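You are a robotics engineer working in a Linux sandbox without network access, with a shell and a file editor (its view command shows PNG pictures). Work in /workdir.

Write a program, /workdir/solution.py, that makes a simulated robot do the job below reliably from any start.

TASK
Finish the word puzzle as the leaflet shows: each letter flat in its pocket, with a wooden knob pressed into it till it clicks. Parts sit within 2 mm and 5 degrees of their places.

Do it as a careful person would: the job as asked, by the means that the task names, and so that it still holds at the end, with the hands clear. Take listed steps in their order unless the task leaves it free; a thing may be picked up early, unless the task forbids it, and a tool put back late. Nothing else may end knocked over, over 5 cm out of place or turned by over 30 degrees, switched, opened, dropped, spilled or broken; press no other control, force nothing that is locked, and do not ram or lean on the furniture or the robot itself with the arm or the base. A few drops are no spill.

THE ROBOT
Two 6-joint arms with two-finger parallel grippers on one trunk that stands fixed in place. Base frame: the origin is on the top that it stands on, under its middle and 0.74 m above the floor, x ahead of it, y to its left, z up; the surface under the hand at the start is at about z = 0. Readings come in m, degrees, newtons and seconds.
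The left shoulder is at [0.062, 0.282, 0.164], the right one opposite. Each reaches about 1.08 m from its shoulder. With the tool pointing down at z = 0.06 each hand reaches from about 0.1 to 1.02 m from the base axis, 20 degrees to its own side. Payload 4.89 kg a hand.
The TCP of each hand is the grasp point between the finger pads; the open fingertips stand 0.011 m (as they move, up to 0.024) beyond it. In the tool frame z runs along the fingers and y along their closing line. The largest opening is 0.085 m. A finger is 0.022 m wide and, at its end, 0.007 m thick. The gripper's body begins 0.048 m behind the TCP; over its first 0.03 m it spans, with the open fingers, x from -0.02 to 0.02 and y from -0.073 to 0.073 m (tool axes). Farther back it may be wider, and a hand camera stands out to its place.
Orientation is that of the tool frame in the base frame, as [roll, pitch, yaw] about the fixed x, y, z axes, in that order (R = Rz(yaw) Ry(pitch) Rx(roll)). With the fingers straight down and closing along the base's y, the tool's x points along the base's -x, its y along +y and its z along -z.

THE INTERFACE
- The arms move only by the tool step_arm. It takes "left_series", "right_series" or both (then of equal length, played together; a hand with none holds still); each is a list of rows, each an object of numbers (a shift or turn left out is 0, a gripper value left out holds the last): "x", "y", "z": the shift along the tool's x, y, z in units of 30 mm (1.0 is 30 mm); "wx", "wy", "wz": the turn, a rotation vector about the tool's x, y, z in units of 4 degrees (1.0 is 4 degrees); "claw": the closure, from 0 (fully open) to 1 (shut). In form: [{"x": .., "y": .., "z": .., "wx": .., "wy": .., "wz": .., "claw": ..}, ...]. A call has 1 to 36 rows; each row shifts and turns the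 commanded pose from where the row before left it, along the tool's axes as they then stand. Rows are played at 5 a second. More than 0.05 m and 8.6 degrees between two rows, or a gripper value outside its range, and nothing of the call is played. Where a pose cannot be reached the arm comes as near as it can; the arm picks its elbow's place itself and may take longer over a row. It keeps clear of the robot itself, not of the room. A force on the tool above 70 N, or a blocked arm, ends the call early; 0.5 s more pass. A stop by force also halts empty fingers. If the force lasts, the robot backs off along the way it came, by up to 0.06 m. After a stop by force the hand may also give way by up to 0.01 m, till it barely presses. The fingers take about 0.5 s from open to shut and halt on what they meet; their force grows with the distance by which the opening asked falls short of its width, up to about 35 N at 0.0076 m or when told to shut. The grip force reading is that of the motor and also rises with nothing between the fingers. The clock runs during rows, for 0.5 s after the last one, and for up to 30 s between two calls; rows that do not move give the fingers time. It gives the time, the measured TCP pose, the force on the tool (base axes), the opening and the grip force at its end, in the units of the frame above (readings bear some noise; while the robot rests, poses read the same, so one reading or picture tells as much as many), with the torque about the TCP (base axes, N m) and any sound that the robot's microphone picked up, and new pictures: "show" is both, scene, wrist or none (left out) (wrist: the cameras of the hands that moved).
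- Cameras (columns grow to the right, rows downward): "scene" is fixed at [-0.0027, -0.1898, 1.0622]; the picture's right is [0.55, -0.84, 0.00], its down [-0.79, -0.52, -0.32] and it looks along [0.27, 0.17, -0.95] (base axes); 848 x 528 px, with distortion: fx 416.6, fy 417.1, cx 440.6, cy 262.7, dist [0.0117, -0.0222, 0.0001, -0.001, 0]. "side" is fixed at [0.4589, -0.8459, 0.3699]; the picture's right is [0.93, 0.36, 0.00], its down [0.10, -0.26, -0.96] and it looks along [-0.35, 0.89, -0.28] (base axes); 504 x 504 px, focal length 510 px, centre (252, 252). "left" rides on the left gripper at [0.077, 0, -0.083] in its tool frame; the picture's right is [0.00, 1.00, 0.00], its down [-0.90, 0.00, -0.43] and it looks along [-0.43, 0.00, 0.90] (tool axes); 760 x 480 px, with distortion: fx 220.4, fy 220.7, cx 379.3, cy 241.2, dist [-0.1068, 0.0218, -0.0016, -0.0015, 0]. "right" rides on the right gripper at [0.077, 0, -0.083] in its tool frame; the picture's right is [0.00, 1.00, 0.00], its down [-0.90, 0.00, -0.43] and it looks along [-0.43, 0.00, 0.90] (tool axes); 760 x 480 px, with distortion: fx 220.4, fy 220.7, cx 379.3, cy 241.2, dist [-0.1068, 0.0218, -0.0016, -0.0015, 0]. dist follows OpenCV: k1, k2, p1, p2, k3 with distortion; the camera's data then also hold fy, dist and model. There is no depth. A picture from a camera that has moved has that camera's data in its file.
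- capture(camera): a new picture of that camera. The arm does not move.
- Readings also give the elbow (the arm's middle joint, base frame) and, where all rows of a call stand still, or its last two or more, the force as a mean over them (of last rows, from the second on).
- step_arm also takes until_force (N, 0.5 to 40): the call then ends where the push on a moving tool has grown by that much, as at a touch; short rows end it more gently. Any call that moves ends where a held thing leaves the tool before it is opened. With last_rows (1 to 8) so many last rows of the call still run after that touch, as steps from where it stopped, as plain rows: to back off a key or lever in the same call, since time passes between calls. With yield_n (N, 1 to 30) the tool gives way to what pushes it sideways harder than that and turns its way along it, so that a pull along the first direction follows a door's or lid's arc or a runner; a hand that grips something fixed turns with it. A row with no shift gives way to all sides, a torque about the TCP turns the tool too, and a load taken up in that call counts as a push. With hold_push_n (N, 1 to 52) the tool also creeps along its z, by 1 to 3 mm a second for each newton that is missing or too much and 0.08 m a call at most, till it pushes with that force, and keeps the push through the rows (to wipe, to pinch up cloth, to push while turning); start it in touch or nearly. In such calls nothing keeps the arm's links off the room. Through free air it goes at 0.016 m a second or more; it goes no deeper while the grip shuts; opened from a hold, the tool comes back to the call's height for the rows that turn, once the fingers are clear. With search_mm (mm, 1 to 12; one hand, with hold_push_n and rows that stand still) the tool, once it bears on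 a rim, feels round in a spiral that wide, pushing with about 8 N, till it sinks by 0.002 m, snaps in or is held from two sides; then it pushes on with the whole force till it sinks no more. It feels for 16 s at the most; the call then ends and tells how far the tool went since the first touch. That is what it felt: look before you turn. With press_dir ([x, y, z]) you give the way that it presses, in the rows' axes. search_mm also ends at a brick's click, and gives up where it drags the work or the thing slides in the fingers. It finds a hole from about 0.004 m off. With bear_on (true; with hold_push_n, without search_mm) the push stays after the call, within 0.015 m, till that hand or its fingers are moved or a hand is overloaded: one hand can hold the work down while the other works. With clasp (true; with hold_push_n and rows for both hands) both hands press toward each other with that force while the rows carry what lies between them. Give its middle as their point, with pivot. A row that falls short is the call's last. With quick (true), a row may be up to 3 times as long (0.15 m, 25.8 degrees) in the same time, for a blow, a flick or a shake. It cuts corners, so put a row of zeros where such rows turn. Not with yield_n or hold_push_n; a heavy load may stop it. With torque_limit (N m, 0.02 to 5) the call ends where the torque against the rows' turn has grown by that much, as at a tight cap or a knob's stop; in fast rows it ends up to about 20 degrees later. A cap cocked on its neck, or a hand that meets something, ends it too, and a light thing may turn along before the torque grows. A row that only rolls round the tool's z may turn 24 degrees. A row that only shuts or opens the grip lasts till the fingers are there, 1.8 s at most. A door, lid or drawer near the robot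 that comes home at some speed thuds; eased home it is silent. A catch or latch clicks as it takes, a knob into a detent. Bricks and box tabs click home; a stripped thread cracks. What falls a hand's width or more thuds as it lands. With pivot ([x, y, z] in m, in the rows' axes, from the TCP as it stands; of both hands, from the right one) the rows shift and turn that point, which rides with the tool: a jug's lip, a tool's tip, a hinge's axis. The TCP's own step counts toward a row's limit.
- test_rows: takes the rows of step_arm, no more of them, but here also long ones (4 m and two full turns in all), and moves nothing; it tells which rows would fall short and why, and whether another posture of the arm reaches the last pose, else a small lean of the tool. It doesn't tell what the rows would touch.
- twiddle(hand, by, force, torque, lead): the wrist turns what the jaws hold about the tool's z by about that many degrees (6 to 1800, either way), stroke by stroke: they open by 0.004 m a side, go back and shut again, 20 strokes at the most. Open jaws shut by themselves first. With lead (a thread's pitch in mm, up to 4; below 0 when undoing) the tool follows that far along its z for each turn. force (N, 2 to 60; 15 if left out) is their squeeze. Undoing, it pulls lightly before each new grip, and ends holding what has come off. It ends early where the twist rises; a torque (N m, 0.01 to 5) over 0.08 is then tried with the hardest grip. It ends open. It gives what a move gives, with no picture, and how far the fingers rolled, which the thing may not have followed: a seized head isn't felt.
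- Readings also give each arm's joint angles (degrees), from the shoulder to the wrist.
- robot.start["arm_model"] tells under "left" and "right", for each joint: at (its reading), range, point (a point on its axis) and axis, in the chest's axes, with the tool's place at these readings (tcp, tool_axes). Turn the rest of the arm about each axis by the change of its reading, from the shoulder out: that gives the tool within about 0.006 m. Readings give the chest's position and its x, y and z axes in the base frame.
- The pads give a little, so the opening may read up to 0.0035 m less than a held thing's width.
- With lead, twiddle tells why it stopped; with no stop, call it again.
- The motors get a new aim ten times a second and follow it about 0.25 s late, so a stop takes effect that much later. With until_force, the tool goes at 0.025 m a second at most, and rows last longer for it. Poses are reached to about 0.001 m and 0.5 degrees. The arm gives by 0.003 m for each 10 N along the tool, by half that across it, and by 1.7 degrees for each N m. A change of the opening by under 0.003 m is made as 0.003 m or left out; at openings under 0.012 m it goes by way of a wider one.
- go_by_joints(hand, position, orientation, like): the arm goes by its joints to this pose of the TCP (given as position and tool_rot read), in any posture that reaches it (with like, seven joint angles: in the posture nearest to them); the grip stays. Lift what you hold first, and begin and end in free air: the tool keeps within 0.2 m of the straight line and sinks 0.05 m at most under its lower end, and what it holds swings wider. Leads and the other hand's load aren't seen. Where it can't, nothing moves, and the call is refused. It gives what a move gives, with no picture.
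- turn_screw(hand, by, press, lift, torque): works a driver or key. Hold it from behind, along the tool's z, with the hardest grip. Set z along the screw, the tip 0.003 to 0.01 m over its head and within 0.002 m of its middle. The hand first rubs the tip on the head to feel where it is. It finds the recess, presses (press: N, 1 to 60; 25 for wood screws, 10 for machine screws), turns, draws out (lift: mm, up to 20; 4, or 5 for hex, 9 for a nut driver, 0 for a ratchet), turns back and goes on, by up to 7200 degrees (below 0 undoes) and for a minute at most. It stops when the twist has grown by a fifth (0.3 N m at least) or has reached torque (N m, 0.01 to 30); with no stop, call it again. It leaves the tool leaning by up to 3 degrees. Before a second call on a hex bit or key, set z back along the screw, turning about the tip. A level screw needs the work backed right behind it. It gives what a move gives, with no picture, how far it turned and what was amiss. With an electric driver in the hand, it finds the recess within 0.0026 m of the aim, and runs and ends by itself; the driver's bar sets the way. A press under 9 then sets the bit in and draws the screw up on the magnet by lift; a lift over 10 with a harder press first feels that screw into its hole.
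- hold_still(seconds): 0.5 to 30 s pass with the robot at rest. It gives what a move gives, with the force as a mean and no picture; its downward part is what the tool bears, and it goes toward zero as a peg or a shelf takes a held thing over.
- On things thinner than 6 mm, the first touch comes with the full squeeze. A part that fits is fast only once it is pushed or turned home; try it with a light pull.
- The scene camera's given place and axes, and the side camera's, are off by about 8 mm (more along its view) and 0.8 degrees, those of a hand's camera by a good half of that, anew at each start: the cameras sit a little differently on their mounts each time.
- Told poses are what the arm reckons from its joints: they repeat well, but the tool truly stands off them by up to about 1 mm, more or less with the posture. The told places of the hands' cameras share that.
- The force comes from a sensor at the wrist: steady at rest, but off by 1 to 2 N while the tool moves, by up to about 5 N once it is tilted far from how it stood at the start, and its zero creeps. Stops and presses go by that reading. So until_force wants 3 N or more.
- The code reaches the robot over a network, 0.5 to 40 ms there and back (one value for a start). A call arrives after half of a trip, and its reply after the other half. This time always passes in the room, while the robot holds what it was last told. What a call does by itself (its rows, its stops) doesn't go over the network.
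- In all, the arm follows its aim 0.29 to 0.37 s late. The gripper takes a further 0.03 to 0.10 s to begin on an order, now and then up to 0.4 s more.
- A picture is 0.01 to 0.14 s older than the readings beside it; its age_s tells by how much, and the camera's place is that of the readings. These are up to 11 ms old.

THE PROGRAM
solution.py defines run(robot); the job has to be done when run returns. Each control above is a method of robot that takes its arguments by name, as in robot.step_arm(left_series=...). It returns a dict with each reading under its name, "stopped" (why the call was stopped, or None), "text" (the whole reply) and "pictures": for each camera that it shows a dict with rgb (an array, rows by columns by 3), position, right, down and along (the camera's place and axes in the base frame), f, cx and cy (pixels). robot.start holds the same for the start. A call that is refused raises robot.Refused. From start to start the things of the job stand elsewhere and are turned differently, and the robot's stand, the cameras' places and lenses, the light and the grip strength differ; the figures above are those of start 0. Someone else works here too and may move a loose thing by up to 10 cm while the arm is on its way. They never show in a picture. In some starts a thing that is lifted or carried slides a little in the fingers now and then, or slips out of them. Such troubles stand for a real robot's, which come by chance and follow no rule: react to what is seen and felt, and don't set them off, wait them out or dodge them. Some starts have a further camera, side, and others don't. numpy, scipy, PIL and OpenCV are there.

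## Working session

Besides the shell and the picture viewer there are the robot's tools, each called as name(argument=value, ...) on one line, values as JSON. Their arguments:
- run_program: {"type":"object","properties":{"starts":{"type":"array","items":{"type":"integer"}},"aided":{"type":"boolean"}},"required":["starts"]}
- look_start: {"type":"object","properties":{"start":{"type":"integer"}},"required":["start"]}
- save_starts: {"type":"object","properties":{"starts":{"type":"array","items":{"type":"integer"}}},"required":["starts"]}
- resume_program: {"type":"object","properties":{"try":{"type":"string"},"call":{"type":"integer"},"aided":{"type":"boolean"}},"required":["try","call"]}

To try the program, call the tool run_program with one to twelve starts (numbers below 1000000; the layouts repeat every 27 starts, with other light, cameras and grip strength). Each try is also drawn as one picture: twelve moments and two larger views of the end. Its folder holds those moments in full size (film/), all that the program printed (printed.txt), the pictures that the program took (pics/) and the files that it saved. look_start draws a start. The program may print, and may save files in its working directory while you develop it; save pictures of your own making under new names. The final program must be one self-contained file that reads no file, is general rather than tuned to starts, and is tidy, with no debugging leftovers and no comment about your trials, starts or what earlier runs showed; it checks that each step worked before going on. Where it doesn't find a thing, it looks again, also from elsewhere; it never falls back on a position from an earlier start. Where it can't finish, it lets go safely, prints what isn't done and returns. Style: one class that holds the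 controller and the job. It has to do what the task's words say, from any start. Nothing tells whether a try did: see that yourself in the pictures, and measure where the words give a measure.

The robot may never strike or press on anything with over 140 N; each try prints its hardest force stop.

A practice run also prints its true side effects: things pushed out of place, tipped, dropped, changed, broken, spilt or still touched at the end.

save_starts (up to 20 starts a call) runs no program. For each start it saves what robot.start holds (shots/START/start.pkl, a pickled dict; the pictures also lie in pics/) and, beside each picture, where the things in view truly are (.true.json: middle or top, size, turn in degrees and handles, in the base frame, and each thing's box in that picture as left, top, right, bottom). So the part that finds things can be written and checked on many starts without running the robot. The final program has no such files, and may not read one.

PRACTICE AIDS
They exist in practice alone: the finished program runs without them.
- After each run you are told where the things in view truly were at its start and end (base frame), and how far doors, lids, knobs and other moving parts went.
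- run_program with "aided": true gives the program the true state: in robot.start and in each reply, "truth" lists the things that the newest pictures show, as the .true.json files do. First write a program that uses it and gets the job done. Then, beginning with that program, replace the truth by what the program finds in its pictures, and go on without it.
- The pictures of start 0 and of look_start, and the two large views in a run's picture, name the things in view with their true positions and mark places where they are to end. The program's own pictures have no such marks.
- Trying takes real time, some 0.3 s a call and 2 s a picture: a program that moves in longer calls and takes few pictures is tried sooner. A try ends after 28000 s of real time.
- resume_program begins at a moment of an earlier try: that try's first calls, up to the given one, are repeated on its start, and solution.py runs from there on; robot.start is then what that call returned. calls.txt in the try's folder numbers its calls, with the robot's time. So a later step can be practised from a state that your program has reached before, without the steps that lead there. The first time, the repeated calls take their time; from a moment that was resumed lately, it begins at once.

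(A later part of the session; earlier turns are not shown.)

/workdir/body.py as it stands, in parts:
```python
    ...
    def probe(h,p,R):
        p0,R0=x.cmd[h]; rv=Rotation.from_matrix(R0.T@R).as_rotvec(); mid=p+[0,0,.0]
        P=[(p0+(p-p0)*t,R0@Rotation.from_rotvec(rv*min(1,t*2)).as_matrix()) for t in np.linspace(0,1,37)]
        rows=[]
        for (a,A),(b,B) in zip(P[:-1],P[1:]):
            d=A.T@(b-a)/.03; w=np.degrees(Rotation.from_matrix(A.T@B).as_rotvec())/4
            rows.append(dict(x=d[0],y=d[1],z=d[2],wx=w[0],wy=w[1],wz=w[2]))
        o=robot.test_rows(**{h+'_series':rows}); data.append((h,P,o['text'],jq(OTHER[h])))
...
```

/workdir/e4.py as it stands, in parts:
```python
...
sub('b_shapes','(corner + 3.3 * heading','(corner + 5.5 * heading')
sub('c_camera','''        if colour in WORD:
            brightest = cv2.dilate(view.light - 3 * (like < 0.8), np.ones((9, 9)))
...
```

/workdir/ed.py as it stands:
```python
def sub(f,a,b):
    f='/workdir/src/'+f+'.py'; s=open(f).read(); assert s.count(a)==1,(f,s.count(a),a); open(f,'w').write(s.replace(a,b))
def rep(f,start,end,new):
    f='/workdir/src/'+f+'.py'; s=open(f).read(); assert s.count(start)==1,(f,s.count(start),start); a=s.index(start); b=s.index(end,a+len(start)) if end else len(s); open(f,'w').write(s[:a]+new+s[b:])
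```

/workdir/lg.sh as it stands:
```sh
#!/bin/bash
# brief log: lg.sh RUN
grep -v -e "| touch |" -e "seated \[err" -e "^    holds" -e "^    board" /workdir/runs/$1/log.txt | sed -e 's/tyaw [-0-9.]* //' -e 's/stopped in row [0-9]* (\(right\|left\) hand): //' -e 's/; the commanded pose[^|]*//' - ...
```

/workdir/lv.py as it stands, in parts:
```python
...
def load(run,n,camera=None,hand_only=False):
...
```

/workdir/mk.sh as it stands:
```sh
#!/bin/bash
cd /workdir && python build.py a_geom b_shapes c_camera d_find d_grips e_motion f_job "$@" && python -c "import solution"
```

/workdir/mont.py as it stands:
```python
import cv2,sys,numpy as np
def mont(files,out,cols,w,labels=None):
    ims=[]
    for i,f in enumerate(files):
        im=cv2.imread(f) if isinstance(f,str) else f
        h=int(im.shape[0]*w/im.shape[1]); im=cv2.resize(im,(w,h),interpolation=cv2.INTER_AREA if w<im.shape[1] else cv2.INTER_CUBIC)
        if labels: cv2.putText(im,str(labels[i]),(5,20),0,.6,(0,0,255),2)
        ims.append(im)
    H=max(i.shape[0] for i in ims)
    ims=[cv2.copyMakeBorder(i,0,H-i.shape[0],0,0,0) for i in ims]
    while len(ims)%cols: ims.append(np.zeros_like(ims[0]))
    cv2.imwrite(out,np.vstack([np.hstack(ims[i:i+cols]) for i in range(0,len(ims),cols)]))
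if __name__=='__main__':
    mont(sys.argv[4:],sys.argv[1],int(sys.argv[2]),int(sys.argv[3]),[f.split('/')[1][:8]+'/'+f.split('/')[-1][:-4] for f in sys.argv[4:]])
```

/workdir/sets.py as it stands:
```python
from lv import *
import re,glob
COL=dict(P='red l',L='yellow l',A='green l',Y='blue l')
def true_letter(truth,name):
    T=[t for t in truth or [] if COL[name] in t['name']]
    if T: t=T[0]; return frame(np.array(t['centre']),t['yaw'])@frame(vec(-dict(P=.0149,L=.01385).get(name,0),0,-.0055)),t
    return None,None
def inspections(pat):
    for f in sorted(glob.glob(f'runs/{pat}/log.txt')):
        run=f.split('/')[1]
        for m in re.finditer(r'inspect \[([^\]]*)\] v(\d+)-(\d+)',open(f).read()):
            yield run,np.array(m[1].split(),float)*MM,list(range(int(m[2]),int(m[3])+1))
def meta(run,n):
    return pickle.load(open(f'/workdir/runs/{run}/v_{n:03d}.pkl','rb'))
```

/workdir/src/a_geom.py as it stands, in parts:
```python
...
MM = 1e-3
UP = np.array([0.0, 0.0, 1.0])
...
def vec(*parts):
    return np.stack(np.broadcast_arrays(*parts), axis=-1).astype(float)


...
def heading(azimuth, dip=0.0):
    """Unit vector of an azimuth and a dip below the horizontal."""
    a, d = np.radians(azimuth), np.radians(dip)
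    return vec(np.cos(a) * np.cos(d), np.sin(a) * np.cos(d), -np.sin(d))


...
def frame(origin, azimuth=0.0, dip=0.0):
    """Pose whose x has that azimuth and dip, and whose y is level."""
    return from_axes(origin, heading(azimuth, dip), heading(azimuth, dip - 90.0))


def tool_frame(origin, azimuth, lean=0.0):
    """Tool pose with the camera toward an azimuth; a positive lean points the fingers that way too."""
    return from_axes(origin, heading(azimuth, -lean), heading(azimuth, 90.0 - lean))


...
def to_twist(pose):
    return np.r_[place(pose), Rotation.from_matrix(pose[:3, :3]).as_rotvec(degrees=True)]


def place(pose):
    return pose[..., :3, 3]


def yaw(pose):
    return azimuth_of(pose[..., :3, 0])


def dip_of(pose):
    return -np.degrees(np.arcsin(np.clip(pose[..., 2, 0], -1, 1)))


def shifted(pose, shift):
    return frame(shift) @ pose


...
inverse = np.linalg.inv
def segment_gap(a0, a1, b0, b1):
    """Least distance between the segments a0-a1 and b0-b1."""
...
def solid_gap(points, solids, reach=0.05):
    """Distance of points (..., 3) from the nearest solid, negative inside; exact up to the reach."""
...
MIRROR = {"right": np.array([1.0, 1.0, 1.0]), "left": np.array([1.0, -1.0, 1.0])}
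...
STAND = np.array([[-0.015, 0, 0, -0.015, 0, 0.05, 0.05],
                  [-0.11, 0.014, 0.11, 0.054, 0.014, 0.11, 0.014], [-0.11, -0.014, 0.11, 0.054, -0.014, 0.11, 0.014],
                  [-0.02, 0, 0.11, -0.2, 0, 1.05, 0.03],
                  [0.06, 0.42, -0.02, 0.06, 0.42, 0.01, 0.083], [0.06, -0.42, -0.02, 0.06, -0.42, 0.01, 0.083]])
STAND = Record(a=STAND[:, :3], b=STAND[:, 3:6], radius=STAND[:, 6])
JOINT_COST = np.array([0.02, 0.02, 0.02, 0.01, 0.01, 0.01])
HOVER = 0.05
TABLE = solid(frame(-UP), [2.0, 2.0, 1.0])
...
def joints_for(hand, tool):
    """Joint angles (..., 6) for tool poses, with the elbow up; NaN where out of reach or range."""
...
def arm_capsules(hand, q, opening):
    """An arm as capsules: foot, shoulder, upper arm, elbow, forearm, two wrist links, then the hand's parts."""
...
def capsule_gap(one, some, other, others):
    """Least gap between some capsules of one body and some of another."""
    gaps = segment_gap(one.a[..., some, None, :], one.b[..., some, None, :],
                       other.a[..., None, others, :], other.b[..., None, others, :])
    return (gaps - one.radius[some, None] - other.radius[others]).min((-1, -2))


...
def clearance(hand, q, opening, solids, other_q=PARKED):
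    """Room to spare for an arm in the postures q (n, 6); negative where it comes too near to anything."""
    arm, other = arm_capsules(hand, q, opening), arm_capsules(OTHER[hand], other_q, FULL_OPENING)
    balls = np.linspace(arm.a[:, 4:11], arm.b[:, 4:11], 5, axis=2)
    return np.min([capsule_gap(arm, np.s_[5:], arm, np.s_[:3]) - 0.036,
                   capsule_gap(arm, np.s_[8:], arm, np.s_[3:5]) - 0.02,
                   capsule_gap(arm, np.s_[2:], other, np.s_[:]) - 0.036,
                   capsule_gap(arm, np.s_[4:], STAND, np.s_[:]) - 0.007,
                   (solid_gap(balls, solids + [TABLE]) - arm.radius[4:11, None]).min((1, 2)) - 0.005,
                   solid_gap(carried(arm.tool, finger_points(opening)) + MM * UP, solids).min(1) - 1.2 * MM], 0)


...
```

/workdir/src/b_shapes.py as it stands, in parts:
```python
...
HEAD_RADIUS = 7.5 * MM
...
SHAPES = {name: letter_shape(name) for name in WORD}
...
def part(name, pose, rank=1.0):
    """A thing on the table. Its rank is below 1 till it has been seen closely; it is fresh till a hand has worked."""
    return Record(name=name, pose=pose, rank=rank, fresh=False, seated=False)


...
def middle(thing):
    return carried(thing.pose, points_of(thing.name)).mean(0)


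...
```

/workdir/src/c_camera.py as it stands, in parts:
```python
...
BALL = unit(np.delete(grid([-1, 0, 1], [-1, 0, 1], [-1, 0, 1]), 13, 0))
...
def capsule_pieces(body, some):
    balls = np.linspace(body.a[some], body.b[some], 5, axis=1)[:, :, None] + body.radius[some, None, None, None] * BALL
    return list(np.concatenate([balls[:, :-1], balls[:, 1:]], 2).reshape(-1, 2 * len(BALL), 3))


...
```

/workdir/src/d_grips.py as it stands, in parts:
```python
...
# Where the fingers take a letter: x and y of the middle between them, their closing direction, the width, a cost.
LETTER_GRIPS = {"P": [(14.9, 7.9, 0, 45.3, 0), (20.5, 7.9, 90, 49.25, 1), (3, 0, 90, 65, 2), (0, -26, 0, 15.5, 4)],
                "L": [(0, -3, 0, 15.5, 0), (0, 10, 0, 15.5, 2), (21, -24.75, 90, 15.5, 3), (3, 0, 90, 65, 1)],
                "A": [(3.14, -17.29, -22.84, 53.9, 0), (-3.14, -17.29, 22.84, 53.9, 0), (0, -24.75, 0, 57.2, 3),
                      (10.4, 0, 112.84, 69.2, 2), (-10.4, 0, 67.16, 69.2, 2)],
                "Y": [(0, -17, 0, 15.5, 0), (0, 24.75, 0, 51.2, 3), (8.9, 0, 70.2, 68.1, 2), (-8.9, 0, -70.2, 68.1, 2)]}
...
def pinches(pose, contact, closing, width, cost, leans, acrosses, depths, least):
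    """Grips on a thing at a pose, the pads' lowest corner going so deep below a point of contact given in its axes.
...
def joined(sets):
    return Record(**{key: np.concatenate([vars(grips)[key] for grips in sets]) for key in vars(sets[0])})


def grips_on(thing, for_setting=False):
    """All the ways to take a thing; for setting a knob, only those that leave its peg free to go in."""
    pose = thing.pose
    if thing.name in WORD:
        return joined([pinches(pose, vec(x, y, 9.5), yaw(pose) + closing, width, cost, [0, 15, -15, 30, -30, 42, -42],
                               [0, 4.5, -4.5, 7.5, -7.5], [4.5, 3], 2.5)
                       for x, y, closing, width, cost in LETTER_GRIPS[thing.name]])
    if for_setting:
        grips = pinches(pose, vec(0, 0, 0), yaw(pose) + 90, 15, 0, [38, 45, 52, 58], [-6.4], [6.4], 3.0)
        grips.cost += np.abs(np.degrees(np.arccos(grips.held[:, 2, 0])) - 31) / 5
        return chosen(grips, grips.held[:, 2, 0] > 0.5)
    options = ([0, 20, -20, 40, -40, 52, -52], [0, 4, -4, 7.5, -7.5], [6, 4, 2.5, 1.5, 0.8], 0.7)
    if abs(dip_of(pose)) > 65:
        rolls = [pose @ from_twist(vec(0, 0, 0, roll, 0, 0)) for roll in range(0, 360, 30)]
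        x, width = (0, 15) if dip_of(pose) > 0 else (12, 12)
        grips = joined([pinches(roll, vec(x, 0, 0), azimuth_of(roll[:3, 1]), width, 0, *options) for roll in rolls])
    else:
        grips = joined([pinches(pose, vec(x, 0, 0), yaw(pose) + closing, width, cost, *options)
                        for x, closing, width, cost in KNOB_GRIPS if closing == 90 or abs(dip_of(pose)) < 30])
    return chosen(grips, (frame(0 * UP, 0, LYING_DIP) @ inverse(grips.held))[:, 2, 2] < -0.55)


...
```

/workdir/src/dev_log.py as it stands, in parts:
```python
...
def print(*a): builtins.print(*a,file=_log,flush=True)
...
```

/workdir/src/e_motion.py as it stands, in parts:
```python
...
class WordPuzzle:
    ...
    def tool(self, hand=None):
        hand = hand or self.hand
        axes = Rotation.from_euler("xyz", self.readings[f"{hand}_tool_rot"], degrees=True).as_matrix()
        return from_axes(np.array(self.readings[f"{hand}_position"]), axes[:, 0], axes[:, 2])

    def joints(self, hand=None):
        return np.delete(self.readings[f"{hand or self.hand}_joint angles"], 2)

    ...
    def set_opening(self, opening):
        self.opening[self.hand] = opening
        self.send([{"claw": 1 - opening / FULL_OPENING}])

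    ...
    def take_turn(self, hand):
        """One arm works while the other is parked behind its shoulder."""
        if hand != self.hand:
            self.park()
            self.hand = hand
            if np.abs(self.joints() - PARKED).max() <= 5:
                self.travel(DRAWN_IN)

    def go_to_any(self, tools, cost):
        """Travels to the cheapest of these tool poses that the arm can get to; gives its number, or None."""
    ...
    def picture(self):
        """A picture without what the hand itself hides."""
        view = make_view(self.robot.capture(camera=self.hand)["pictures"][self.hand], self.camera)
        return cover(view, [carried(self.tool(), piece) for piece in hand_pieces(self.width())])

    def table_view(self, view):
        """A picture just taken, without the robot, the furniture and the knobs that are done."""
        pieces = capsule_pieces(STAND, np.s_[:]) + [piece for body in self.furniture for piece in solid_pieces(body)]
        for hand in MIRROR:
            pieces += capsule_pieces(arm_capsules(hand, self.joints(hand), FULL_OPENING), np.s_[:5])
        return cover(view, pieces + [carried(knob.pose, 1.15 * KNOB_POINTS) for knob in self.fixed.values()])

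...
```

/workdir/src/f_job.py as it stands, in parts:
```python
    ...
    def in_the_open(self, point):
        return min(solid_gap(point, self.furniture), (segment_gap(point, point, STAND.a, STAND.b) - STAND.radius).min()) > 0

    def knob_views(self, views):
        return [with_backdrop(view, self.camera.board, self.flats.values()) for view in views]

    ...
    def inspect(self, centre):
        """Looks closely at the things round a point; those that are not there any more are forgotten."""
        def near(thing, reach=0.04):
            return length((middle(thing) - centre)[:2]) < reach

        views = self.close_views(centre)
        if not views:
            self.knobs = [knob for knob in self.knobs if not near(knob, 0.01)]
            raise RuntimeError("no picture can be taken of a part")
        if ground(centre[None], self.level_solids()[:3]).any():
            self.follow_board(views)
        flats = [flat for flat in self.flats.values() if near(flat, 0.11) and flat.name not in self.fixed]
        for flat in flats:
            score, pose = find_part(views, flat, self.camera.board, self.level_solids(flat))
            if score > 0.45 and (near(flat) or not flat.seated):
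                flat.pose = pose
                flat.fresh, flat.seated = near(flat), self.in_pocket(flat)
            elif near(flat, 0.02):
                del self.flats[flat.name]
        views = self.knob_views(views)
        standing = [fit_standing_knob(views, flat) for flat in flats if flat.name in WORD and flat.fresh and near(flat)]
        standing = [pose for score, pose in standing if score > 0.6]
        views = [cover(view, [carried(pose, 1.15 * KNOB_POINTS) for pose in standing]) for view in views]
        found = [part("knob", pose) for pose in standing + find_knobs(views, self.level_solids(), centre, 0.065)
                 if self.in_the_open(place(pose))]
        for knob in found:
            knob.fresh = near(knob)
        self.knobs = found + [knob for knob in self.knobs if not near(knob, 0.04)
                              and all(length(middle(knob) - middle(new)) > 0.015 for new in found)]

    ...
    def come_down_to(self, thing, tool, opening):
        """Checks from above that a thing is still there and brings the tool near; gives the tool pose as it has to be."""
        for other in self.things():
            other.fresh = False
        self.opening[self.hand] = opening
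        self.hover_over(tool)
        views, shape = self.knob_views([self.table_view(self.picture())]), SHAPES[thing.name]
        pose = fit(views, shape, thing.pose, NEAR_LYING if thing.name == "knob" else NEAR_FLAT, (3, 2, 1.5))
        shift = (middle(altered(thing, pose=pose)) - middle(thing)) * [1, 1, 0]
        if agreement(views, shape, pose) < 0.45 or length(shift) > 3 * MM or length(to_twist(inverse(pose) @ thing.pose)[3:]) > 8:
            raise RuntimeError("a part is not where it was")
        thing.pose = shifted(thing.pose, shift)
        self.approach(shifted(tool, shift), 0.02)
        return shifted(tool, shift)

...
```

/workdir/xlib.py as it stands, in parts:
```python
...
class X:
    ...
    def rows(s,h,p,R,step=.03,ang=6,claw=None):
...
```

```bash
cd /workdir && for s in 0 1 2 3 4 5 6 7 8 9 10 11; do echo -n "$s: "; grep "snap" runs/020_start$s/log.txt | sed -e 's/.*send//' -e 's/|.*snap//' -e 's/\[.*\] w.*\[/[/' | tr '\n' ' '; echo; done;  grep -h -B1 "^PRESSED" runs/020_start*/log.txt | grep short | awk '{printf "%s ",$3} END {print ""}'; ./lg.sh 020_start10 160 | grep -n "" | sed -n '22,62p;100,135p'
```

```text
0:  hold_push_n=14  [ 0.6  0.8 11.9]  hold_push_n=27  [ 0.4  1.2 26. ]  hold_push_n=20  [-0.2 -3.  19.3]  hold_push_n=20  [-1.4 -0.2 19.1] 
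1:  hold_push_n=20  [-2.2 -1.1 19.2]  hold_push_n=20  [ 0.1  0.5 18.1]  hold_push_n=14  [ 1.1 -1.1 11.2]  hold_push_n=14  [-0.5 -0.9 12.6] 
2:  hold_push_n=14  [-0.2  0.1 11.5]  hold_push_n=20  [ 0.5 -1.2 18.2]  hold_push_n=14  [ 0.9 -0.4 12.3]  hold_push_n=27  [ 1.1 -0.3 26.6] 
3:  hold_push_n=27  [-2.2 -0.7 26.7]  hold_push_n=14  [ 0.9 -0.9 11.9]  hold_push_n=20  [-1.9 -1.5 19.1]  hold_push_n=14  [ 0.6 -1.6 13.1] 
4:  hold_push_n=27  [-1.7 -1.3 26.7]  hold_push_n=14  [-0.6  0.2 11.9]  hold_push_n=14  [-0.4 -0.3 10.8]  hold_push_n=20  [-0.3 -0.9 18.7] 
5:  hold_push_n=14  [-0.6 -1.3 12.5]  hold_push_n=20  [-0.5 -1.7 17. ]  hold_push_n=14  [-1.4  0.2 12.2]  hold_push_n=8  [-1.1 -0.3  7.3] 
6:  hold_push_n=14  [-0.7  0.1 11.2]  hold_push_n=14  [-0.1 -1.7 11.8]  hold_push_n=14  [-1.7 -0.3 12.3]  hold_push_n=14  [ 1.  -0.8 11.9] 
7:  hold_push_n=20  [ 2.   1.9 19.1]  hold_push_n=20  [-0.2  0.7 17.9]  hold_push_n=20  [-1.8  0.1 17.3] 
8:  hold_push_n=14  [-0.8 -0.3 12.3]  hold_push_n=14  [ 0.5 -1.5 12.2]  hold_push_n=20  [ 0.3 -2.3 19.2]  hold_push_n=20  [ 0.1 -1.6 17.3] 
9:  hold_push_n=14  [-1.4 -0.5 11.7]  hold_push_n=14  [-1.2 -1.5 11.2]  hold_push_n=14  [-1.7 -1.1 12.8]  hold_push_n=14  [-0.9  0.2 11.1] 
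10:  hold_push_n=14  [-0.9 -1.1 12.2]  hold_push_n=20  [-0.2 -2.5 18.8]  hold_push_n=14  [-1.6  0.4 11.7]  hold_push_n=20  [-0.7 -2.  18.1] 
11:  hold_push_n=14  [ 1.1 -0.5 11.7]  hold_push_n=14  [ 0.4  1.  12.4]  hold_push_n=14  [-0.7 -0.3 11.8]  hold_push_n=20  [-1.5  0.1 18.5] 
3.0 2.7 3.1 2.7 3.4 3.0 3.1 3.3 2.5 2.3 2.2 2.1 3.6 3.1 3.0 3.0 3.1 2.8 2.8 2.5 2.9 3.1 3.0 2.8 3.3 3.3 3.6 2.9 2.3 2.6 2.6 3.2 1.9 2.2 2.3 1.8 2.3 2.3 2.8 2.5 2.8 2.7 2.7 2.9 2.7 2.6 2.6 
22: send hold_push_n=8 | | [259.3 323.3 64.7] w0.0 [-1. -0.7 8.1]
23: send hold_push_n=14 | | snap [258.9 322.7 61.6] w0.0 [-0.9 -1.1 12.2]
24: lower short 2.5 press
25:PRESSED P True 168.9
26:inspect [280.9 562.1 5.5] v27-29 t175.4
27: L(288.8,568.8,-0.0 y-98.1 d-0.0 r0.0) [err [-0.1 -0.9 -0.5] tilt 0]
28:take right L(288.8,568.8,-0.0 y-98.1 d-0.0 r0.0) az-98 lean-30 w65.0 open77.0 cost4.4 v30
29: <come 0.99> lower short -0.1 take
30:Setback at the L: the grip is not the one planned.
31:inspect [281.5 563.3 5.5] v31-33 t201.7
32: L(296.4,574.7,-0.0 y-92.5 d0.0 r0.0) [err [-1.2 -0.1 -0.5] tilt 0]
33:take right L(296.4,574.7,-0.0 y-92.5 d0.0 r0.0) az88 lean30 w65.0 open77.0 cost4.4 v34
34: <come 0.99> lower short 0.2 take
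35:Setback at the L: the grip is not the one planned.
36:inspect [290.1 569.1 5.5] v35-37 t220.3
37: L(303.9,580.2,-0.0 y-85.6 d0.0 r0.0) [err [-1.1 -0.6 -0.5] tilt 0]
38:take right L(303.9,580.2,-0.0 y-85.6 d0.0 r0.0) az94 lean42 w65.0 open77.0 cost7.2 v38
39: <come 1.00> lower short 0.0 take
40:Setback at the L: the grip is not the one planned.
41:inspect [297.2 573.2 5.4] v39-41 t241.0
42: L(312.3,590.1,-0.0 y-74.0 d0.0 r0.0) [err [-0.9 -0.2 -0.5] tilt 0]
43:take right L(312.3,590.1,-0.0 y-74.0 d0.0 r0.0) az106 lean30 w15.5 open27.5 cost8.0 v42
44: <come 0.99> lower short 0.1 take
45: lower short 4.6 set_down
46:inspect [320. -59.2 5.7] v43-45 t267.5
47: L(309.9,-55.9,-0.0 y29.0 d0.0 r0.0) [err [-1. -0.2 -0.5] tilt 0]
48:take right L(309.9,-55.9,-0.0 y29.0 d0.0 r0.0) az-61 lean0 w15.5 open27.5 cost0.8 v46
49: <come 0.98> lower short 0.3 take
50: <look 0.70> <look 0.63> in hand v47 w15.7 [-0.1 -0.9 0. 0.4 -0.2 -0.4] L(263.8,258.4,57.7 y-90.7 d0.4 r0.3) [err [-1.4 -0.5 0.1] tilt 1]
51: lower short 2.1 lay_in
52:inspect [257. 252.3 10.7] v48-50 t303.3
53:inspect [313.3 39.8 7. ] v51-53 t311.6
54: knob(310.7,42.6,7.8 y-62.1 d7.3) [err [-1.1 -0.3 0.7] tilt 83]
55:take right knob(310.7,42.6,7.8 y-62.1 d7.3) az-62 lean52 w15.0 open27.0 cost3.2 v54
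56: <come 1.00> lower short -0.7 take
57: <look 0.94> <look 0.96> in hand v55 w14.4 [ 0.5 -0. 0. 0. -0.1 0.3] knob(255.2,259.0,87.9 y-90.5 d89.6) [err [ 0.2 -0. -0.1] tilt 1]
58: lower short 5.5 stand_in
59: lower short 3.9 stand_in
60: send hold_push_n=8 | | [240.5 259.3 52.2] w14.4 [-0.5 -2.9 7. ]
61:inspect [257.2 252.6 10.5] v56-58 t357.7
62: knob(254.8,259.6,36.5 y-14.9 d82.7) [err [-0.1 -0.7 -1.4] tilt 4]
100:inspect [269.8 114. 11.2] v80-82 t544.9
101:inspect [177.3 413.8 7. ] v83-85 t558.5
102: knob(179.5,415.8,8.1 y-150.3 d6.8) [err [-0.3 -0.6 1. ] tilt 83]
103:take right knob(179.5,415.8,8.1 y-150.3 d6.8) az10 lean-20 w15.0 open27.0 cost5.2 v86
104: <come 0.00>Setback at the Y: a part is not where it was.
105:inspect [172.6 411.9 7.1] v87-89 t576.5
106: knob(179.4,416.1,8.0 y-150.2 d7.1) [err [-0.3 -0.4 0.9] tilt 83]
107:take right knob(179.4,416.1,8.0 y-150.2 d7.1) az10 lean-20 w15.0 open27.0 cost5.1 v90
108: <come 0.00>Setback at the Y: a part is not where it was.
109:inspect [172.6 412.1 7. ] v91-93 t597.0
110: knob(179.3,416.2,8.0 y-150.2 d6.6) [err [-0.5 -0.3 1. ] tilt 83]
111:take right knob(179.3,416.2,8.0 y-150.2 d6.6) az10 lean-20 w15.0 open27.0 cost6.1 v94
112: <come 0.00>Setback at the Y: a part is not where it was.
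113:inspect [172.4 412.2 7.1] v95-97 t616.8
114: knob(179.2,416.2,8.2 y-150.2 d6.4) [err [-0.5 -0.3 1.2] tilt 83]
115:take right knob(179.2,416.2,8.2 y-150.2 d6.4) az10 lean-20 w15.0 open27.0 cost7.3 v98
116: <come 0.00>Setback at the Y: a part is not where it was.
117:inspect [172.3 412.2 7.3] v99-101 t636.4
118: knob(179.3,416.1,8.0 y-150.2 d7.1) [err [-0.4 -0.3 0.9] tilt 83]
119:take right knob(179.3,416.1,8.0 y-150.2 d7.1) az10 lean-20 w15.0 open27.0 cost7.2 v102
120: <come 0.00>Setback at the Y: a part is not where it was.
121:inspect [172.4 412.2 7. ] v103-105 t655.5
122: knob(179.4,416.1,7.9 y-150.0 d7.1) [err [-0.4 -0.3 0.8] tilt 83]
123:take right knob(179.4,416.1,7.9 y-150.0 d7.1) az10 lean-20 w15.0 open27.0 cost8.4 v106
124: <come 0.00>Setback at the Y: a part is not where it was.
125: ASTRAY [ 4.8 1.8 -0.6 -0.9 1.2 -11.4] [69.3 66.2 29.1 94.5 88.8 12.9]
126: travel failed [69.4 66.5 28.9 95.4 90. 24.4]
127:inspect [172.5 412.2 6.9] v107-109 t674.8
128: knob(179.3,416.2,8.1 y-150.3 d7.0) [err [-0.5 -0.3 1. ] tilt 83]
129:take right knob(179.3,416.2,8.1 y-150.3 d7.0) az10 lean-20 w15.0 open27.0 cost8.5 v110
130: <come 0.00>Setback at the Y: a part is not where it was.
131:inspect [172.4 412.2 7.1] v111-113 t689.4
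132: knob(179.2,416.3,7.8 y-150.2 d7.1) [err [-0.5 -0.1 0.7] tilt 83]
133:take right knob(179.2,416.3,7.8 y-150.2 d7.1) az10 lean-20 w15.0 open27.0 cost11.6 v114
134: <come 1.00> lower short -0.3 take
135: ASTRAY [10.8 -0.2 29. -0.2 -0. 0.1] [ 67.7 63.4 35.1 87.5 73.2 -123.7]
```

```bash
cd /workdir && for s in 0 1 2 3 4 5 6 8 9 10 11; do grep -B1 ASTRAY runs/020_start$s/log.txt | grep -v '^--' | sed -e 's/  */ /g' | cut -c1-95 | paste - - | grep -v hold_push | sed "s/^/$s: /"; done; ./lg.sh 020_start0 160 | grep -B5 -A5 "not the one";  ./lg.sh 020_start2 160 | grep -B5 -A8 "slipped"; grep -c hold_push runs/020_start3/log.txt; grep "^scan" runs/020_start3/log.txt runs/020_start7/log.txt | sed 's/.*block/block/'
```

```text
10:  <come 0.00>Setback at the Y: a part is not where it was.	 ASTRAY [ 4.8 1.8 -0.6 -0.9 1.2 -11.4] [69.3 66.2 29.1 94.5 88.8 12.9]
10:  <come 1.00> lower short -0.3 take	 ASTRAY [10.8 -0.2 29. -0.2 -0. 0.1] [ 67.7 63.4 35.1 87.5 73.2 -123.7]
10:  ASTRAY [10.5 -0. 29.1 -0. 0. -0. ] [ 67.7 63.4 35.2 87.5 73.2 -123.7]	 ASTRAY [10.6 -0.1 29. -0. 0. -0. ] [ 67.7 63.4 35.2 87.5 73.2 -123.7]
 lower short 4.3 set_down
inspect [131.6 301.3 5.5] v35-37 t238.3
 L(137.5,295.2,-0.0 y173.9 d0.0 r0.0) [err [ 1.7 -1.4 -0.5] tilt 0]
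take right L(137.5,295.2,-0.0 y173.9 d0.0 r0.0) az-96 lean0 w15.5 open27.5 cost0.8 v38
 <come 0.98> lower short 0.3 take
Setback at the L: the grip is not the one planned.
inspect [132. 302.5 5.5] v39-41 t263.6
inspect [183.3 302.6 5.5] v42-44 t268.7
 L(188.2,294.5,-0.0 y168.8 d0.0 r0.0) [err [ 1.6 -0.8 -0.5] tilt 0]
take right L(188.2,294.5,-0.0 y168.8 d0.0 r0.0) az79 lean0 w15.5 open27.5 cost0.8 v45
 <come 0.99> lower short 0.5 take
 lower short 8.9 lay_in
 <look 0.40> <look 0.56> in hand v17 w45.1 [-0. -6.2 -0.4 -7.4 -0.4 0.8] P(208.3,172.9,55.0 y-88.9 d-0.3 r-7.4) [err [7.3 0. 0.5] tilt 0]
 lower short 7.3 lay_in
 send | the held thing left the tool| [216.7 158.2 94.1] w33.3 [-0.4 -0. 1.1]
 in hand v17 w33.3 [-0. -0. -0. -0. 0. 0.] P(208.3,172.9,55.0 y-88.9 d-0.3 r-7.4) [err [7.3 0. 0.5] tilt 0]
Setback at the P: a part has slipped out.
inspect [216.7 164.8 40. ] v18-20 t118.5
 P(209.1,171.5,8.8 y-95.3 d-4.5 r-3.4) [err [ 0. 0.1 -0.5] tilt 9]
take right P(209.1,171.5,8.8 y-95.3 d-4.5 r-3.4) az175 lean0 w45.3 open57.3 cost0.4 v21
 <come 0.87> lower short -0.4 take
 <look 0.80> <look 0.61> in hand v22 w45.6 [-0.9 0.4 -0. -2. -0.7 -0.1] P(215.2,175.1,54.7 y-90.4 d-1.0 r-2.0) [err [ 0.3 0.3 -0.6] tilt 4]
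 lower short 7.3 lay_in
 <look 0.81> <look 0.61> in hand v23 w45.6 [ 0.5 -0.5 0. -0.6 -0.5 -0.1] P(214.2,173.7,55.4 y-90.0 d-0.7 r-0.8) [err [-0.7 -0.1 0. ] tilt 2]
 lower short 7.6 lay_in
15
block(377.3,62.9,0.0 y-85.6 d0.0 r-0.0) k[ 166.  -185.5    7. ]0.49 k[410.   32.5   8.8]0.47 k[330.  210.5   7. ]0.47 k[410.  190.5   7. ]0.47 furn [59.9  1.3 11.2] [30.1 56.   2.8] [ 31.7 -44.    2.8] [ 55.7 -46.8   5. ] [57.3 58.   5. ]
block(284.6,59.4,-0.0 y-90.0 d-0.0 r-0.0) k[ 91.2 173.8   7. ]0.55 k[  77.2 -176.2    7. ]0.51 k[209.2 121.8  18.2]0.50 k[ 293.2 -136.2    7. ]0.48 k[227.2 133.8   8.2]0.41 k[ 205.2 -350.2    7. ]0.25 furn [53.9 11.2 11.2] [24.8 56.   2.8] [ 26.8 -44.    2.8] [ 50.8 -47.2   5. ] [51.6 58.   5. ]
block(284.5,58.9,-0.0 y-90.1 d-0.0 r0.0) k[ 362.7 -123.1    7. ]0.44 k[202.7  20.9  18.5]0.24 k[ 204.7 -351.1    7. ]0.24 k[158.7  90.9  18.3]0.22 furn [53.9 11.2 11.2] [24.8 56.   2.8] [ 26.8 -44.    2.8] [ 50.8 -47.2   5. ] [51.6 58.   5. ]
block(284.5,59.8,-0.0 y-90.1 d0.0 r-0.0) k[ 46.5 -25.5   7. ]0.42 k[ 196.5 -361.5    7. ]0.28 k[158.5  94.5  18.7]0.25 furn [53.9 11.2 11.2] [24.8 56.   2.8] [ 26.8 -44.    2.8] [ 50.8 -47.2   5. ] [51.6 58.   5. ]
```

```bash
cd /workdir && sed -n '100,104p' runs/020_start3/calls.txt | cut -c1-250; ls runs/020_start3 | grep -v '^v_'; cat > u22.py <<'EOF'
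from sets import *
run=sys.argv[1]; last=None
for f in sorted(glob.glob(f'runs/{run}/v_*.pkl')):
    n=int(f[-7:-4]); d=meta(run,n)
    for t in d['truth'] or []:
        if t['name']=='leaflet' and (t['centre'],t['yaw'])!=last: last=(t['centre'],t['yaw']); print(n,d['tag'],last)
EOF
python u22.py 020_start3
```

```text
100 153.6 s step_arm
101 154.7 s step_arm
102 155.7 s step_arm
103 157.3 s step_arm
104 158.8 s step_arm
calls.txt
film
film.png
log.txt
pics
printed.txt
solution.py
0 wide_views ([0.585, 0.008, 0.133], -98.0)
47 look_in_hand ([0.587, 0.008, 0.133], -97.0)
```

```bash
cd /workdir && ./lg.sh 020_start3 160 | sed -n '/v3[3-9]-/,/v4[89]-/p' | head -40; python - <<'EOF'
import sys; sys.argv=['x']
exec(open('sets.py').read())
for n in range(30,48):
    d=meta('020_start3',n); L=[t for t in d['truth'] or [] if t['name']=='leaflet']
    q=d['q'][None]
    print(n,d['tag'],place(d['tool'])*1e3,'az%.0f lean%.0f'%(yaw(d['tool']),-dip_of(d['tool'])),L[0]['centre'] if L else '', 'clear %.0f'%(1e3*clearance('right',q,d['w'],d['furniture'][:1])[0]))
print(L or [t for t in meta('020_start3',47)['truth'] if t['name']=='leaflet'], d['furniture'][0].pose)
EOF
```

```text
inspect [210.2 103.3 11.2] v36-38 t234.6
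inspect [410. 32.5 8.8] v39-41 t241.5
 knob(412.6,27.6,8.1 y106.4 d6.7) [err [2. 0.2 1. ] tilt 83]
take right knob(412.6,27.6,8.1 y106.4 d6.7) az-176 lean0 w28.3 open40.3 cost7.1 v42
 <come 0.72> lower short -0.3 take
 lower short 4.4 set_down
inspect [410.7 270.8 7.2] v43-45 t272.1
 knob(414.9,264.2,8.0 y120.8 d6.7) [err [ 2.4 -0.1 0.9] tilt 83]
take right knob(414.9,264.2,8.0 y120.8 d6.7) az121 lean45 w15.0 open27.0 cost4.3 v46
 <come 1.00> lower short 0.1 take
 <look 0.63> <look 0.72> in hand v47 w14.9 [-1. -0.2 -0.1 0. -2.9 1.7] knob(209.6,109.9,90.6 y-178.6 d86.5) [err [0.1 0.9 1.6] tilt 3]
 lower short 7.4 stand_in
 lower short 3.2 stand_in
 send hold_push_n=8 | | [192.2 118.6 49.1] w14.4 [-0.1 -0.3 6.6]
inspect [209.8 103.5 10.5] v48-50 t315.3
30 look_at [199.3 211.7 104.7] az-45 lean0 [0.585, 0.008, 0.133] clear 5
31 look_at [ 43.6 144.1  67. ] az-30 lean0  clear 5
32 look_at [ 46.4 122.1  89.3] az-60 lean0  clear 5
33 look_at [ 59.2 160.   55.4] az-90 lean0  clear 5
34 come_down_to [78.2 87.1 72.6] az55 lean0  clear 5
35 look_in_hand [216.6 100.4  78.7] az-91 lean-0 [0.585, 0.008, 0.133] clear 5
36 look_at [216.5 147.   56.2] az-90 lean0 [0.585, 0.008, 0.133] clear 5
37 look_at [178.2 180.7  63.5] az-90 lean0 [0.585, 0.008, 0.133] clear 5
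38 look_at [177.5 183.2  66.6] az-45 lean0 [0.585, 0.008, 0.133] clear 5
39 look_at [401.2  97.1  59.1] az-60 lean0 [0.585, 0.008, 0.133] clear 5
40 look_at [370.   68.7  88.8] az-60 lean0 [0.585, 0.008, 0.133] clear 5
41 look_at [378.3 108.   59.8] az-90 lean0 [0.585, 0.008, 0.133] clear 5
42 come_down_to [418.   36.7  77.1] az-176 lean0 [0.585, 0.008, 0.133] clear 5
43 look_at [464.5 264.1  60. ] az-165 lean0 [0.585, 0.008, 0.133] clear 5
44 look_at [474.6 264.3  58.2] az150 lean-0 [0.585, 0.008, 0.133] clear 5
45 look_at [442.5 186.8  57.4] az90 lean0 [0.585, 0.008, 0.133] clear 5
46 come_down_to [420.2 255.9  77. ] az121 lean45 [0.585, 0.008, 0.133] clear 5
47 look_in_hand [194.3 118.5 101.6] az150 lean-38 [0.587, 0.008, 0.133] clear 5
[{'name': 'leaflet', 'centre': [0.587, 0.008, 0.133], 'size': [0.42, 0.193, 0.265], 'yaw': -97.0, 'tilt': 0, 'foot_top_z': [0.0, 0.265]}] [[ 0.5   0.1  -0.86  0.6 ]
 [-0.05  0.99  0.09  0.01]
 [ 0.87 -0.    0.5   0.11]
 [ 0.    0.    0.    1.  ]]
```

```bash
cd /workdir && cat > u23.py <<'EOF'
from sets import *
d=meta('020_start3',46); F=d['furniture'][:1]
for lift in (0,-.025,-.05):
    q=joints_for('right',shifted(d['tool'],lift*UP))[None]; arm=arm_capsules('right',q,d['w'])
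    balls=np.linspace(arm.a,arm.b,9,axis=2); print(q,(solid_gap(balls,F,.2)-arm.radius[:,None]).min(2)*1e3)
print(arm.a[0,4:9]*1e3,arm.b[0,4:9]*1e3)
EOF
python u23.py; ls runs/020_start3/film; python lv.py 020_start3 45 46
```

```text
[[ 38.55  41.04  88.72 137.59  45.34 101.07]] [[138.   140.   150.   145.    49.28  35.13  64.68  69.82 143.15  67.3   63.04 109.69  76.58]]
[[ 38.55  43.25  89.21 140.3   45.34 101.07]] [[138.   140.   150.   145.    36.78  22.63  52.18  57.32 130.65  54.8   50.54  97.19  64.08]]
[[ 38.55  45.58  89.49 142.91  45.34 101.07]] [[138.   140.   150.   145.    24.28  10.13  39.68  44.82 118.15  42.3   38.04  86.15  51.58]]
[[ 293.05 -225.33  461.44]
 [ 522.01  -68.45  183.89]
 [ 422.65   40.34  182.53]
 [ 515.11   96.05  211.61]
 [ 419.59  245.17  151.42]] [[509.54 -52.81 183.89]
 [434.76  41.04 183.89]
 [515.62 114.42 198.88]
 [456.43 194.89  97.46]
 [429.91 251.29 151.42]]
00_0s.png
01_44s.png
02_74s.png
03_111s.png
04_141s.png
05_202s.png
06_251s.png
07_349s.png
08_436s.png
09_602s.png
10_704s.png
11_797s.png
```

View /workdir/runs/020_start3/film.png

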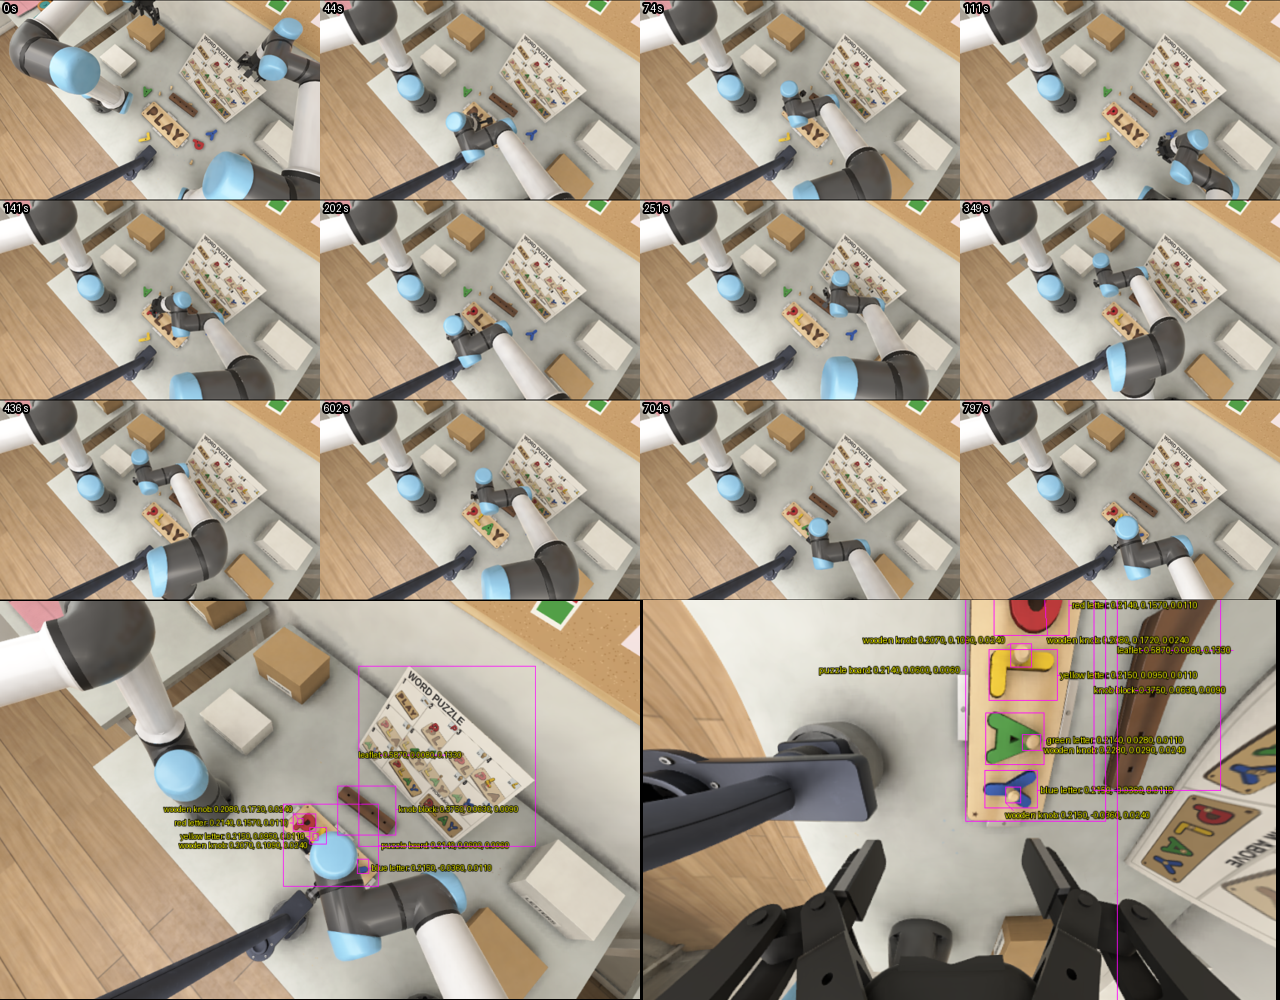

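```bash
cd /workdir && python - <<'EOF'
from ed import *
sub('a_geom','''(solid_gap(balls, solids + [TABLE]) - arm.radius[4:11, None]).min((1, 2)) - 0.005,''','''(solid_gap(balls, solids + [TABLE], 0.07) - (arm.radius[4:11] + MARGINS)[:, None]).min((1, 2)),''')
sub('a_geom','''JOINT_COST =''','''MARGINS = np.array([22, 22, 18, 6, 6, 5, 5]) * MM
JOINT_COST =''')
sub('c_camera','''    return list(np.concatenate([balls[:, :-1], balls[:, 1:]], 2).reshape(-1, 2 * len(BALL), 3))''','''    balls[..., 2] = np.maximum(balls[..., 2], 2 * HEAD_RADIUS)
    return list(np.concatenate([balls[:, :-1], balls[:, 1:]], 2).reshape(-1, 2 * len(BALL), 3))''')
sub('d_grips','(3, 0, 90, 65, 2)','(1, 0, 90, 65, 2)')
sub('d_grips','(3, 0, 90, 65, 1)','(1, 0, 90, 65, 2)')
sub('d_grips','''        return joined([pinches(pose, vec(x, y, 9.5), yaw(pose) + closing, width, cost, [0, 15, -15, 30, -30, 42, -42],
                               [0, 4.5, -4.5, 7.5, -7.5], [4.5, 3], 2.5)
                       for x, y, closing, width, cost in LETTER_GRIPS[thing.name]])''','''        leans = [0, 15, -15, 30] + [-30, 42, -42] * (not for_setting)
        return joined([pinches(pose, vec(x, y, 9.5), yaw(pose) + closing, width, cost, leans, [0, 4.5, -4.5, 7.5, -7.5],
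                               [4.5, 3], 2.5) for x, y, closing, width, cost in LETTER_GRIPS[thing.name]])''')
sub('d_grips','''for setting a knob, only those that leave its peg free to go in."""''','''for setting it, only those that show a letter's top, or leave a knob's peg free."""''')
sub('f_job','self.knob_views([self.table_view(self.picture())]), SHAPES','self.knob_views([self.picture()]), SHAPES')
sub('f_job','''        return min(solid_gap(point, self.furniture), (segment_gap''','''        return min(solid_gap(point, self.furniture) - 8 * MM, (segment_gap''')
sub('f_job','if self.in_the_open(place(pose))]','if self.in_the_open(middle(part("knob", pose)))]')
EOF
cat > x3.py <<'EOF'
def experiment(c):
    out=[]; c.set_opening(.03)
    c.go_to_any(np.array([tool_frame(vec(.16,-.05,.12),a,30) for a in (150,165,180)]),np.zeros(3))
    for hand in ('right','left'):
      if hand=='left':
        c.take_turn('left'); c.set_opening(.03); c.go_to_any(np.array([tool_frame(vec(.16,.05,.12),a,30) for a in (-150,-165,180)]),np.zeros(3))
      rng=np.random.default_rng(1); n=0
      while n<130:
        b=rng.uniform(-110,60)*MIRROR[hand][1]; r=rng.uniform(.058,.11); p=vec(-.015,0,.022)+r*heading(b); az=rng.uniform(0,360); lean=rng.uniform(-45,68)
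        T=tool_frame(p,az,lean); q=joints_for(hand,T)
        if np.isnan(q[0]): continue
        arm=arm_capsules(hand,q[None],.03); g=capsule_gap(arm,np.s_[4:],STAND,np.s_[:])[0]
        if not -.012<g<.035 or clearance(hand,q[None],.03,[])[0]<min(g-.0071,0) or abs(q-c.joints()).max()>130: continue
        back=T@frame(vec(0,0,-.08)); rows=[]; pose=c.tool()
        for goal in (back,T):
            tw=to_twist(inverse(pose)@goal); rows.append(dict(zip(("x","y","z","wx","wy","wz"),np.r_[tw[:3]/.03,tw[3:]/4].tolist()))); pose=goal
        r=c.robot.test_rows(**{hand+'_series':rows}); out.append((hand,T,q,r['text'])); n+=1
    pickle.dump(out,open('probe.pkl','wb'))
EOF
python xp.py 020_start7 248 x3.py
```

```text
resume at call 985
```

```bash
cd /workdir && python xp.py 020_start7 11 x3.py
```

```text
resume at call 29
```

resume_program(try="020_start7", call=29)

```text
start 7: the program ran to its end; ended at 82 s after 267 calls; force stops 0; side effects: none; picture: runs/021_start7/film.png
truly, at the start (base frame, m): red letter middle [0.367, -0.044, 0.006], turned 11.0 degrees; yellow letter middle [0.371, 0.131, 0.006], turned 19.0 degrees; green letter middle [0.34, 0.261, 0.006], turned 49.0 degrees; blue letter middle [0.265, -0.223, 0.006], turned 36.0 degrees; wooden knob middle [0.088, 0.17, 0.006], turned 155.0 degrees; wooden knob middle [0.294, -0.138, 0.006], turned 11.0 degrees; wooden knob middle [0.076, -0.175, 0.006], turned 134.0 degrees; wooden knob middle [0.214, 0.129, 0.017], turned -174.0 degrees; leaflet middle [0.534, 0.109, 0.133], turned -93.0 degrees; brown supply box middle [0.52, 0.58, 0.05], turned -85.0 degrees; white supply box middle [0.25, 0.56, 0.028], turned -87.0 degrees; knob block middle [0.285, 0.06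, 0.009], turned -90.0 degrees
truly, at the end (base frame, m): red letter middle [0.367, -0.044, 0.006], turned 11.0 degrees; yellow letter middle [0.371, 0.131, 0.006], turned 19.0 degrees; green letter middle [0.34, 0.261, 0.006], turned 49.0 degrees; blue letter middle [0.265, -0.223, 0.006], turned 36.0 degrees; wooden knob middle [0.088, 0.17, 0.006], turned 155.0 degrees; wooden knob middle [0.294, -0.138, 0.006], turned 11.0 degrees; wooden knob middle [0.076, -0.175, 0.006], turned 134.0 degrees; wooden knob middle [0.214, 0.129, 0.017], turned -174.0 degrees; puzzle board middle [0.165, 0.06, 0.006], turned -90.0 degrees; knob block middle [0.285, 0.06, 0.009], turned -90.0 degrees; leaflet middle [0.534, 0.109, 0.133], turned -93.0 degrees
done  t 81.0 pics 12
```

```bash
cd /workdir && cat > u24.py <<'EOF'
from lv import *
import re,collections
P=pickle.load(open('runs/021_start7/probe.pkl','rb'))
print(collections.Counter(re.sub(r'[-0-9.]+','#',t)[:260] for _,_,_,t in P).most_common(6))
rows=[]
for hand,T,q,t in P:
    arm=arm_capsules(hand,q[None],.03)
    g=segment_gap(arm.a[0,4:,None],arm.b[0,4:,None],STAND.a[:4],STAND.b[:4])-arm.radius[4:,None]-STAND.radius[:4]
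    i,j=np.unravel_index(g.argmin(),g.shape); rows.append((i+4,min(j,1) if j<3 else 3,g.min()*1e3,'every row' in t))
for k in sorted({r[:2] for r in rows}):
    print(k,' '.join(f"{r[2]:.0f}{'+' if r[3] else 'x'}" for r in sorted(rows,key=lambda r:r[2]) if r[:2]==k))
EOF
python u24.py
```

```text
[('every row is in reach', 96), ("right hand would fall short: row # (row #: the arm would meet the robot's body; short by # m and # degrees; no clear posture reaches the last pose from here)", 46), ("left hand would fall short: row # (row #: the arm would meet the robot's body; short by # m and # degrees; no clear posture reaches the last pose from here)", 43), ("left hand would fall short: row # (row #: the arm would meet the robot's body; short by # m and # degrees; no clear posture reaches the last pose from here; it does with the tool turned by [#, #, #] degrees about the base axes)", 28), ("right hand would fall short: row # (row #: the arm would meet the robot's body; short by # m and # degrees; no clear posture reaches the last pose from here; it does with the tool turned by [#, #, #] degrees about the base axes)", 27), ("left hand would fall short: row #, # (row #: the arm would meet the robot's body; short by # m and # degrees; another posture of the arm reaches the last pose)", 7)]
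(np.int64(6), 3) -8x -7x -5x
(np.int64(7), np.int64(1)) -12x -12x -11x -11x -11x -10x -10x -10x -10x -10x -9x -9x -9x -9x -9x -8x -6x -5x -5x -4x -4x -1x 3x 5x 8+
(np.int64(8), np.int64(1)) -11+ -11+ -10+ -9+ -7+ -7+ -6+ -4+ -4x -4x -3+ -3+ -3x -2+ -2+ -2+ -2x -1+ -1x -1x -1x -1+ -1+ -1x -1+ -0x -0+ -0+ 1+ 1+ 1x 1+ 1x 2+ 2+ 4x 4x 4x 4x 4+ 5+ 5x 5+ 6x 6x 6+ 7x 7x 7+ 8x 8x 8x 10x 12x 12x 12x 13x 13+ 15+ 16x 16+ 16x 17+ 18+ 19x 19+ 20+ 20x 20+ 21+ 21+ 22+ 22x 23+ 24+ 25+ 25x 26x 28+ 28+ 29+ 30+ 35+
(np.int64(8), 3) -12+ -5+ -4x -2+ -2+
(np.int64(9), 1) -12x -11x -11+ -11+ -10x -10x -10x -10+ -7x -7+ -6+ -5+ -5+ -3x -3+ -2+ 3+ 8x 10+ 13x 14+ 14+ 14+ 17+ 21+ 29+
(np.int64(9), 3) -11x 8+ 10+ 16+ 28+
(np.int64(10), np.int64(0)) -12x -12x -12x -12x -11x -11x -9x -8x -7x -7x -7x -6x -6x -6x -5x -5x -5x -4x -4x -3x -3x -2x -2x -2+ -2+ -1x -0+ -0x 2x 3x 3x 4x 5+ 5x 6+ 6x 7+ 8x 9x 10x 11x 17x 17+ 20x 20+ 22+
(np.int64(10), np.int64(1)) -5+ -2x 3x 8x 9+ 9+ 11x 15+ 27+
(np.int64(11), np.int64(0)) -10x -10x -9x -8x -8x -7x -7x -6x -5x -4x -4x -3x -3x -3x -1x -1x 1x 2x 3x 4x 6x 6x 7x 9x 10x 10x 12x 12x 12x 17x 18x 20+ 25+
(np.int64(12), np.int64(0)) -11x -11x -4x -4x -3x -3x -2x -2x -1x 0x 1x 3x 4x 7x 7x 8+ 8x 11x 14x 22+ 23+ 23x 24+ 26+ 30+
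```

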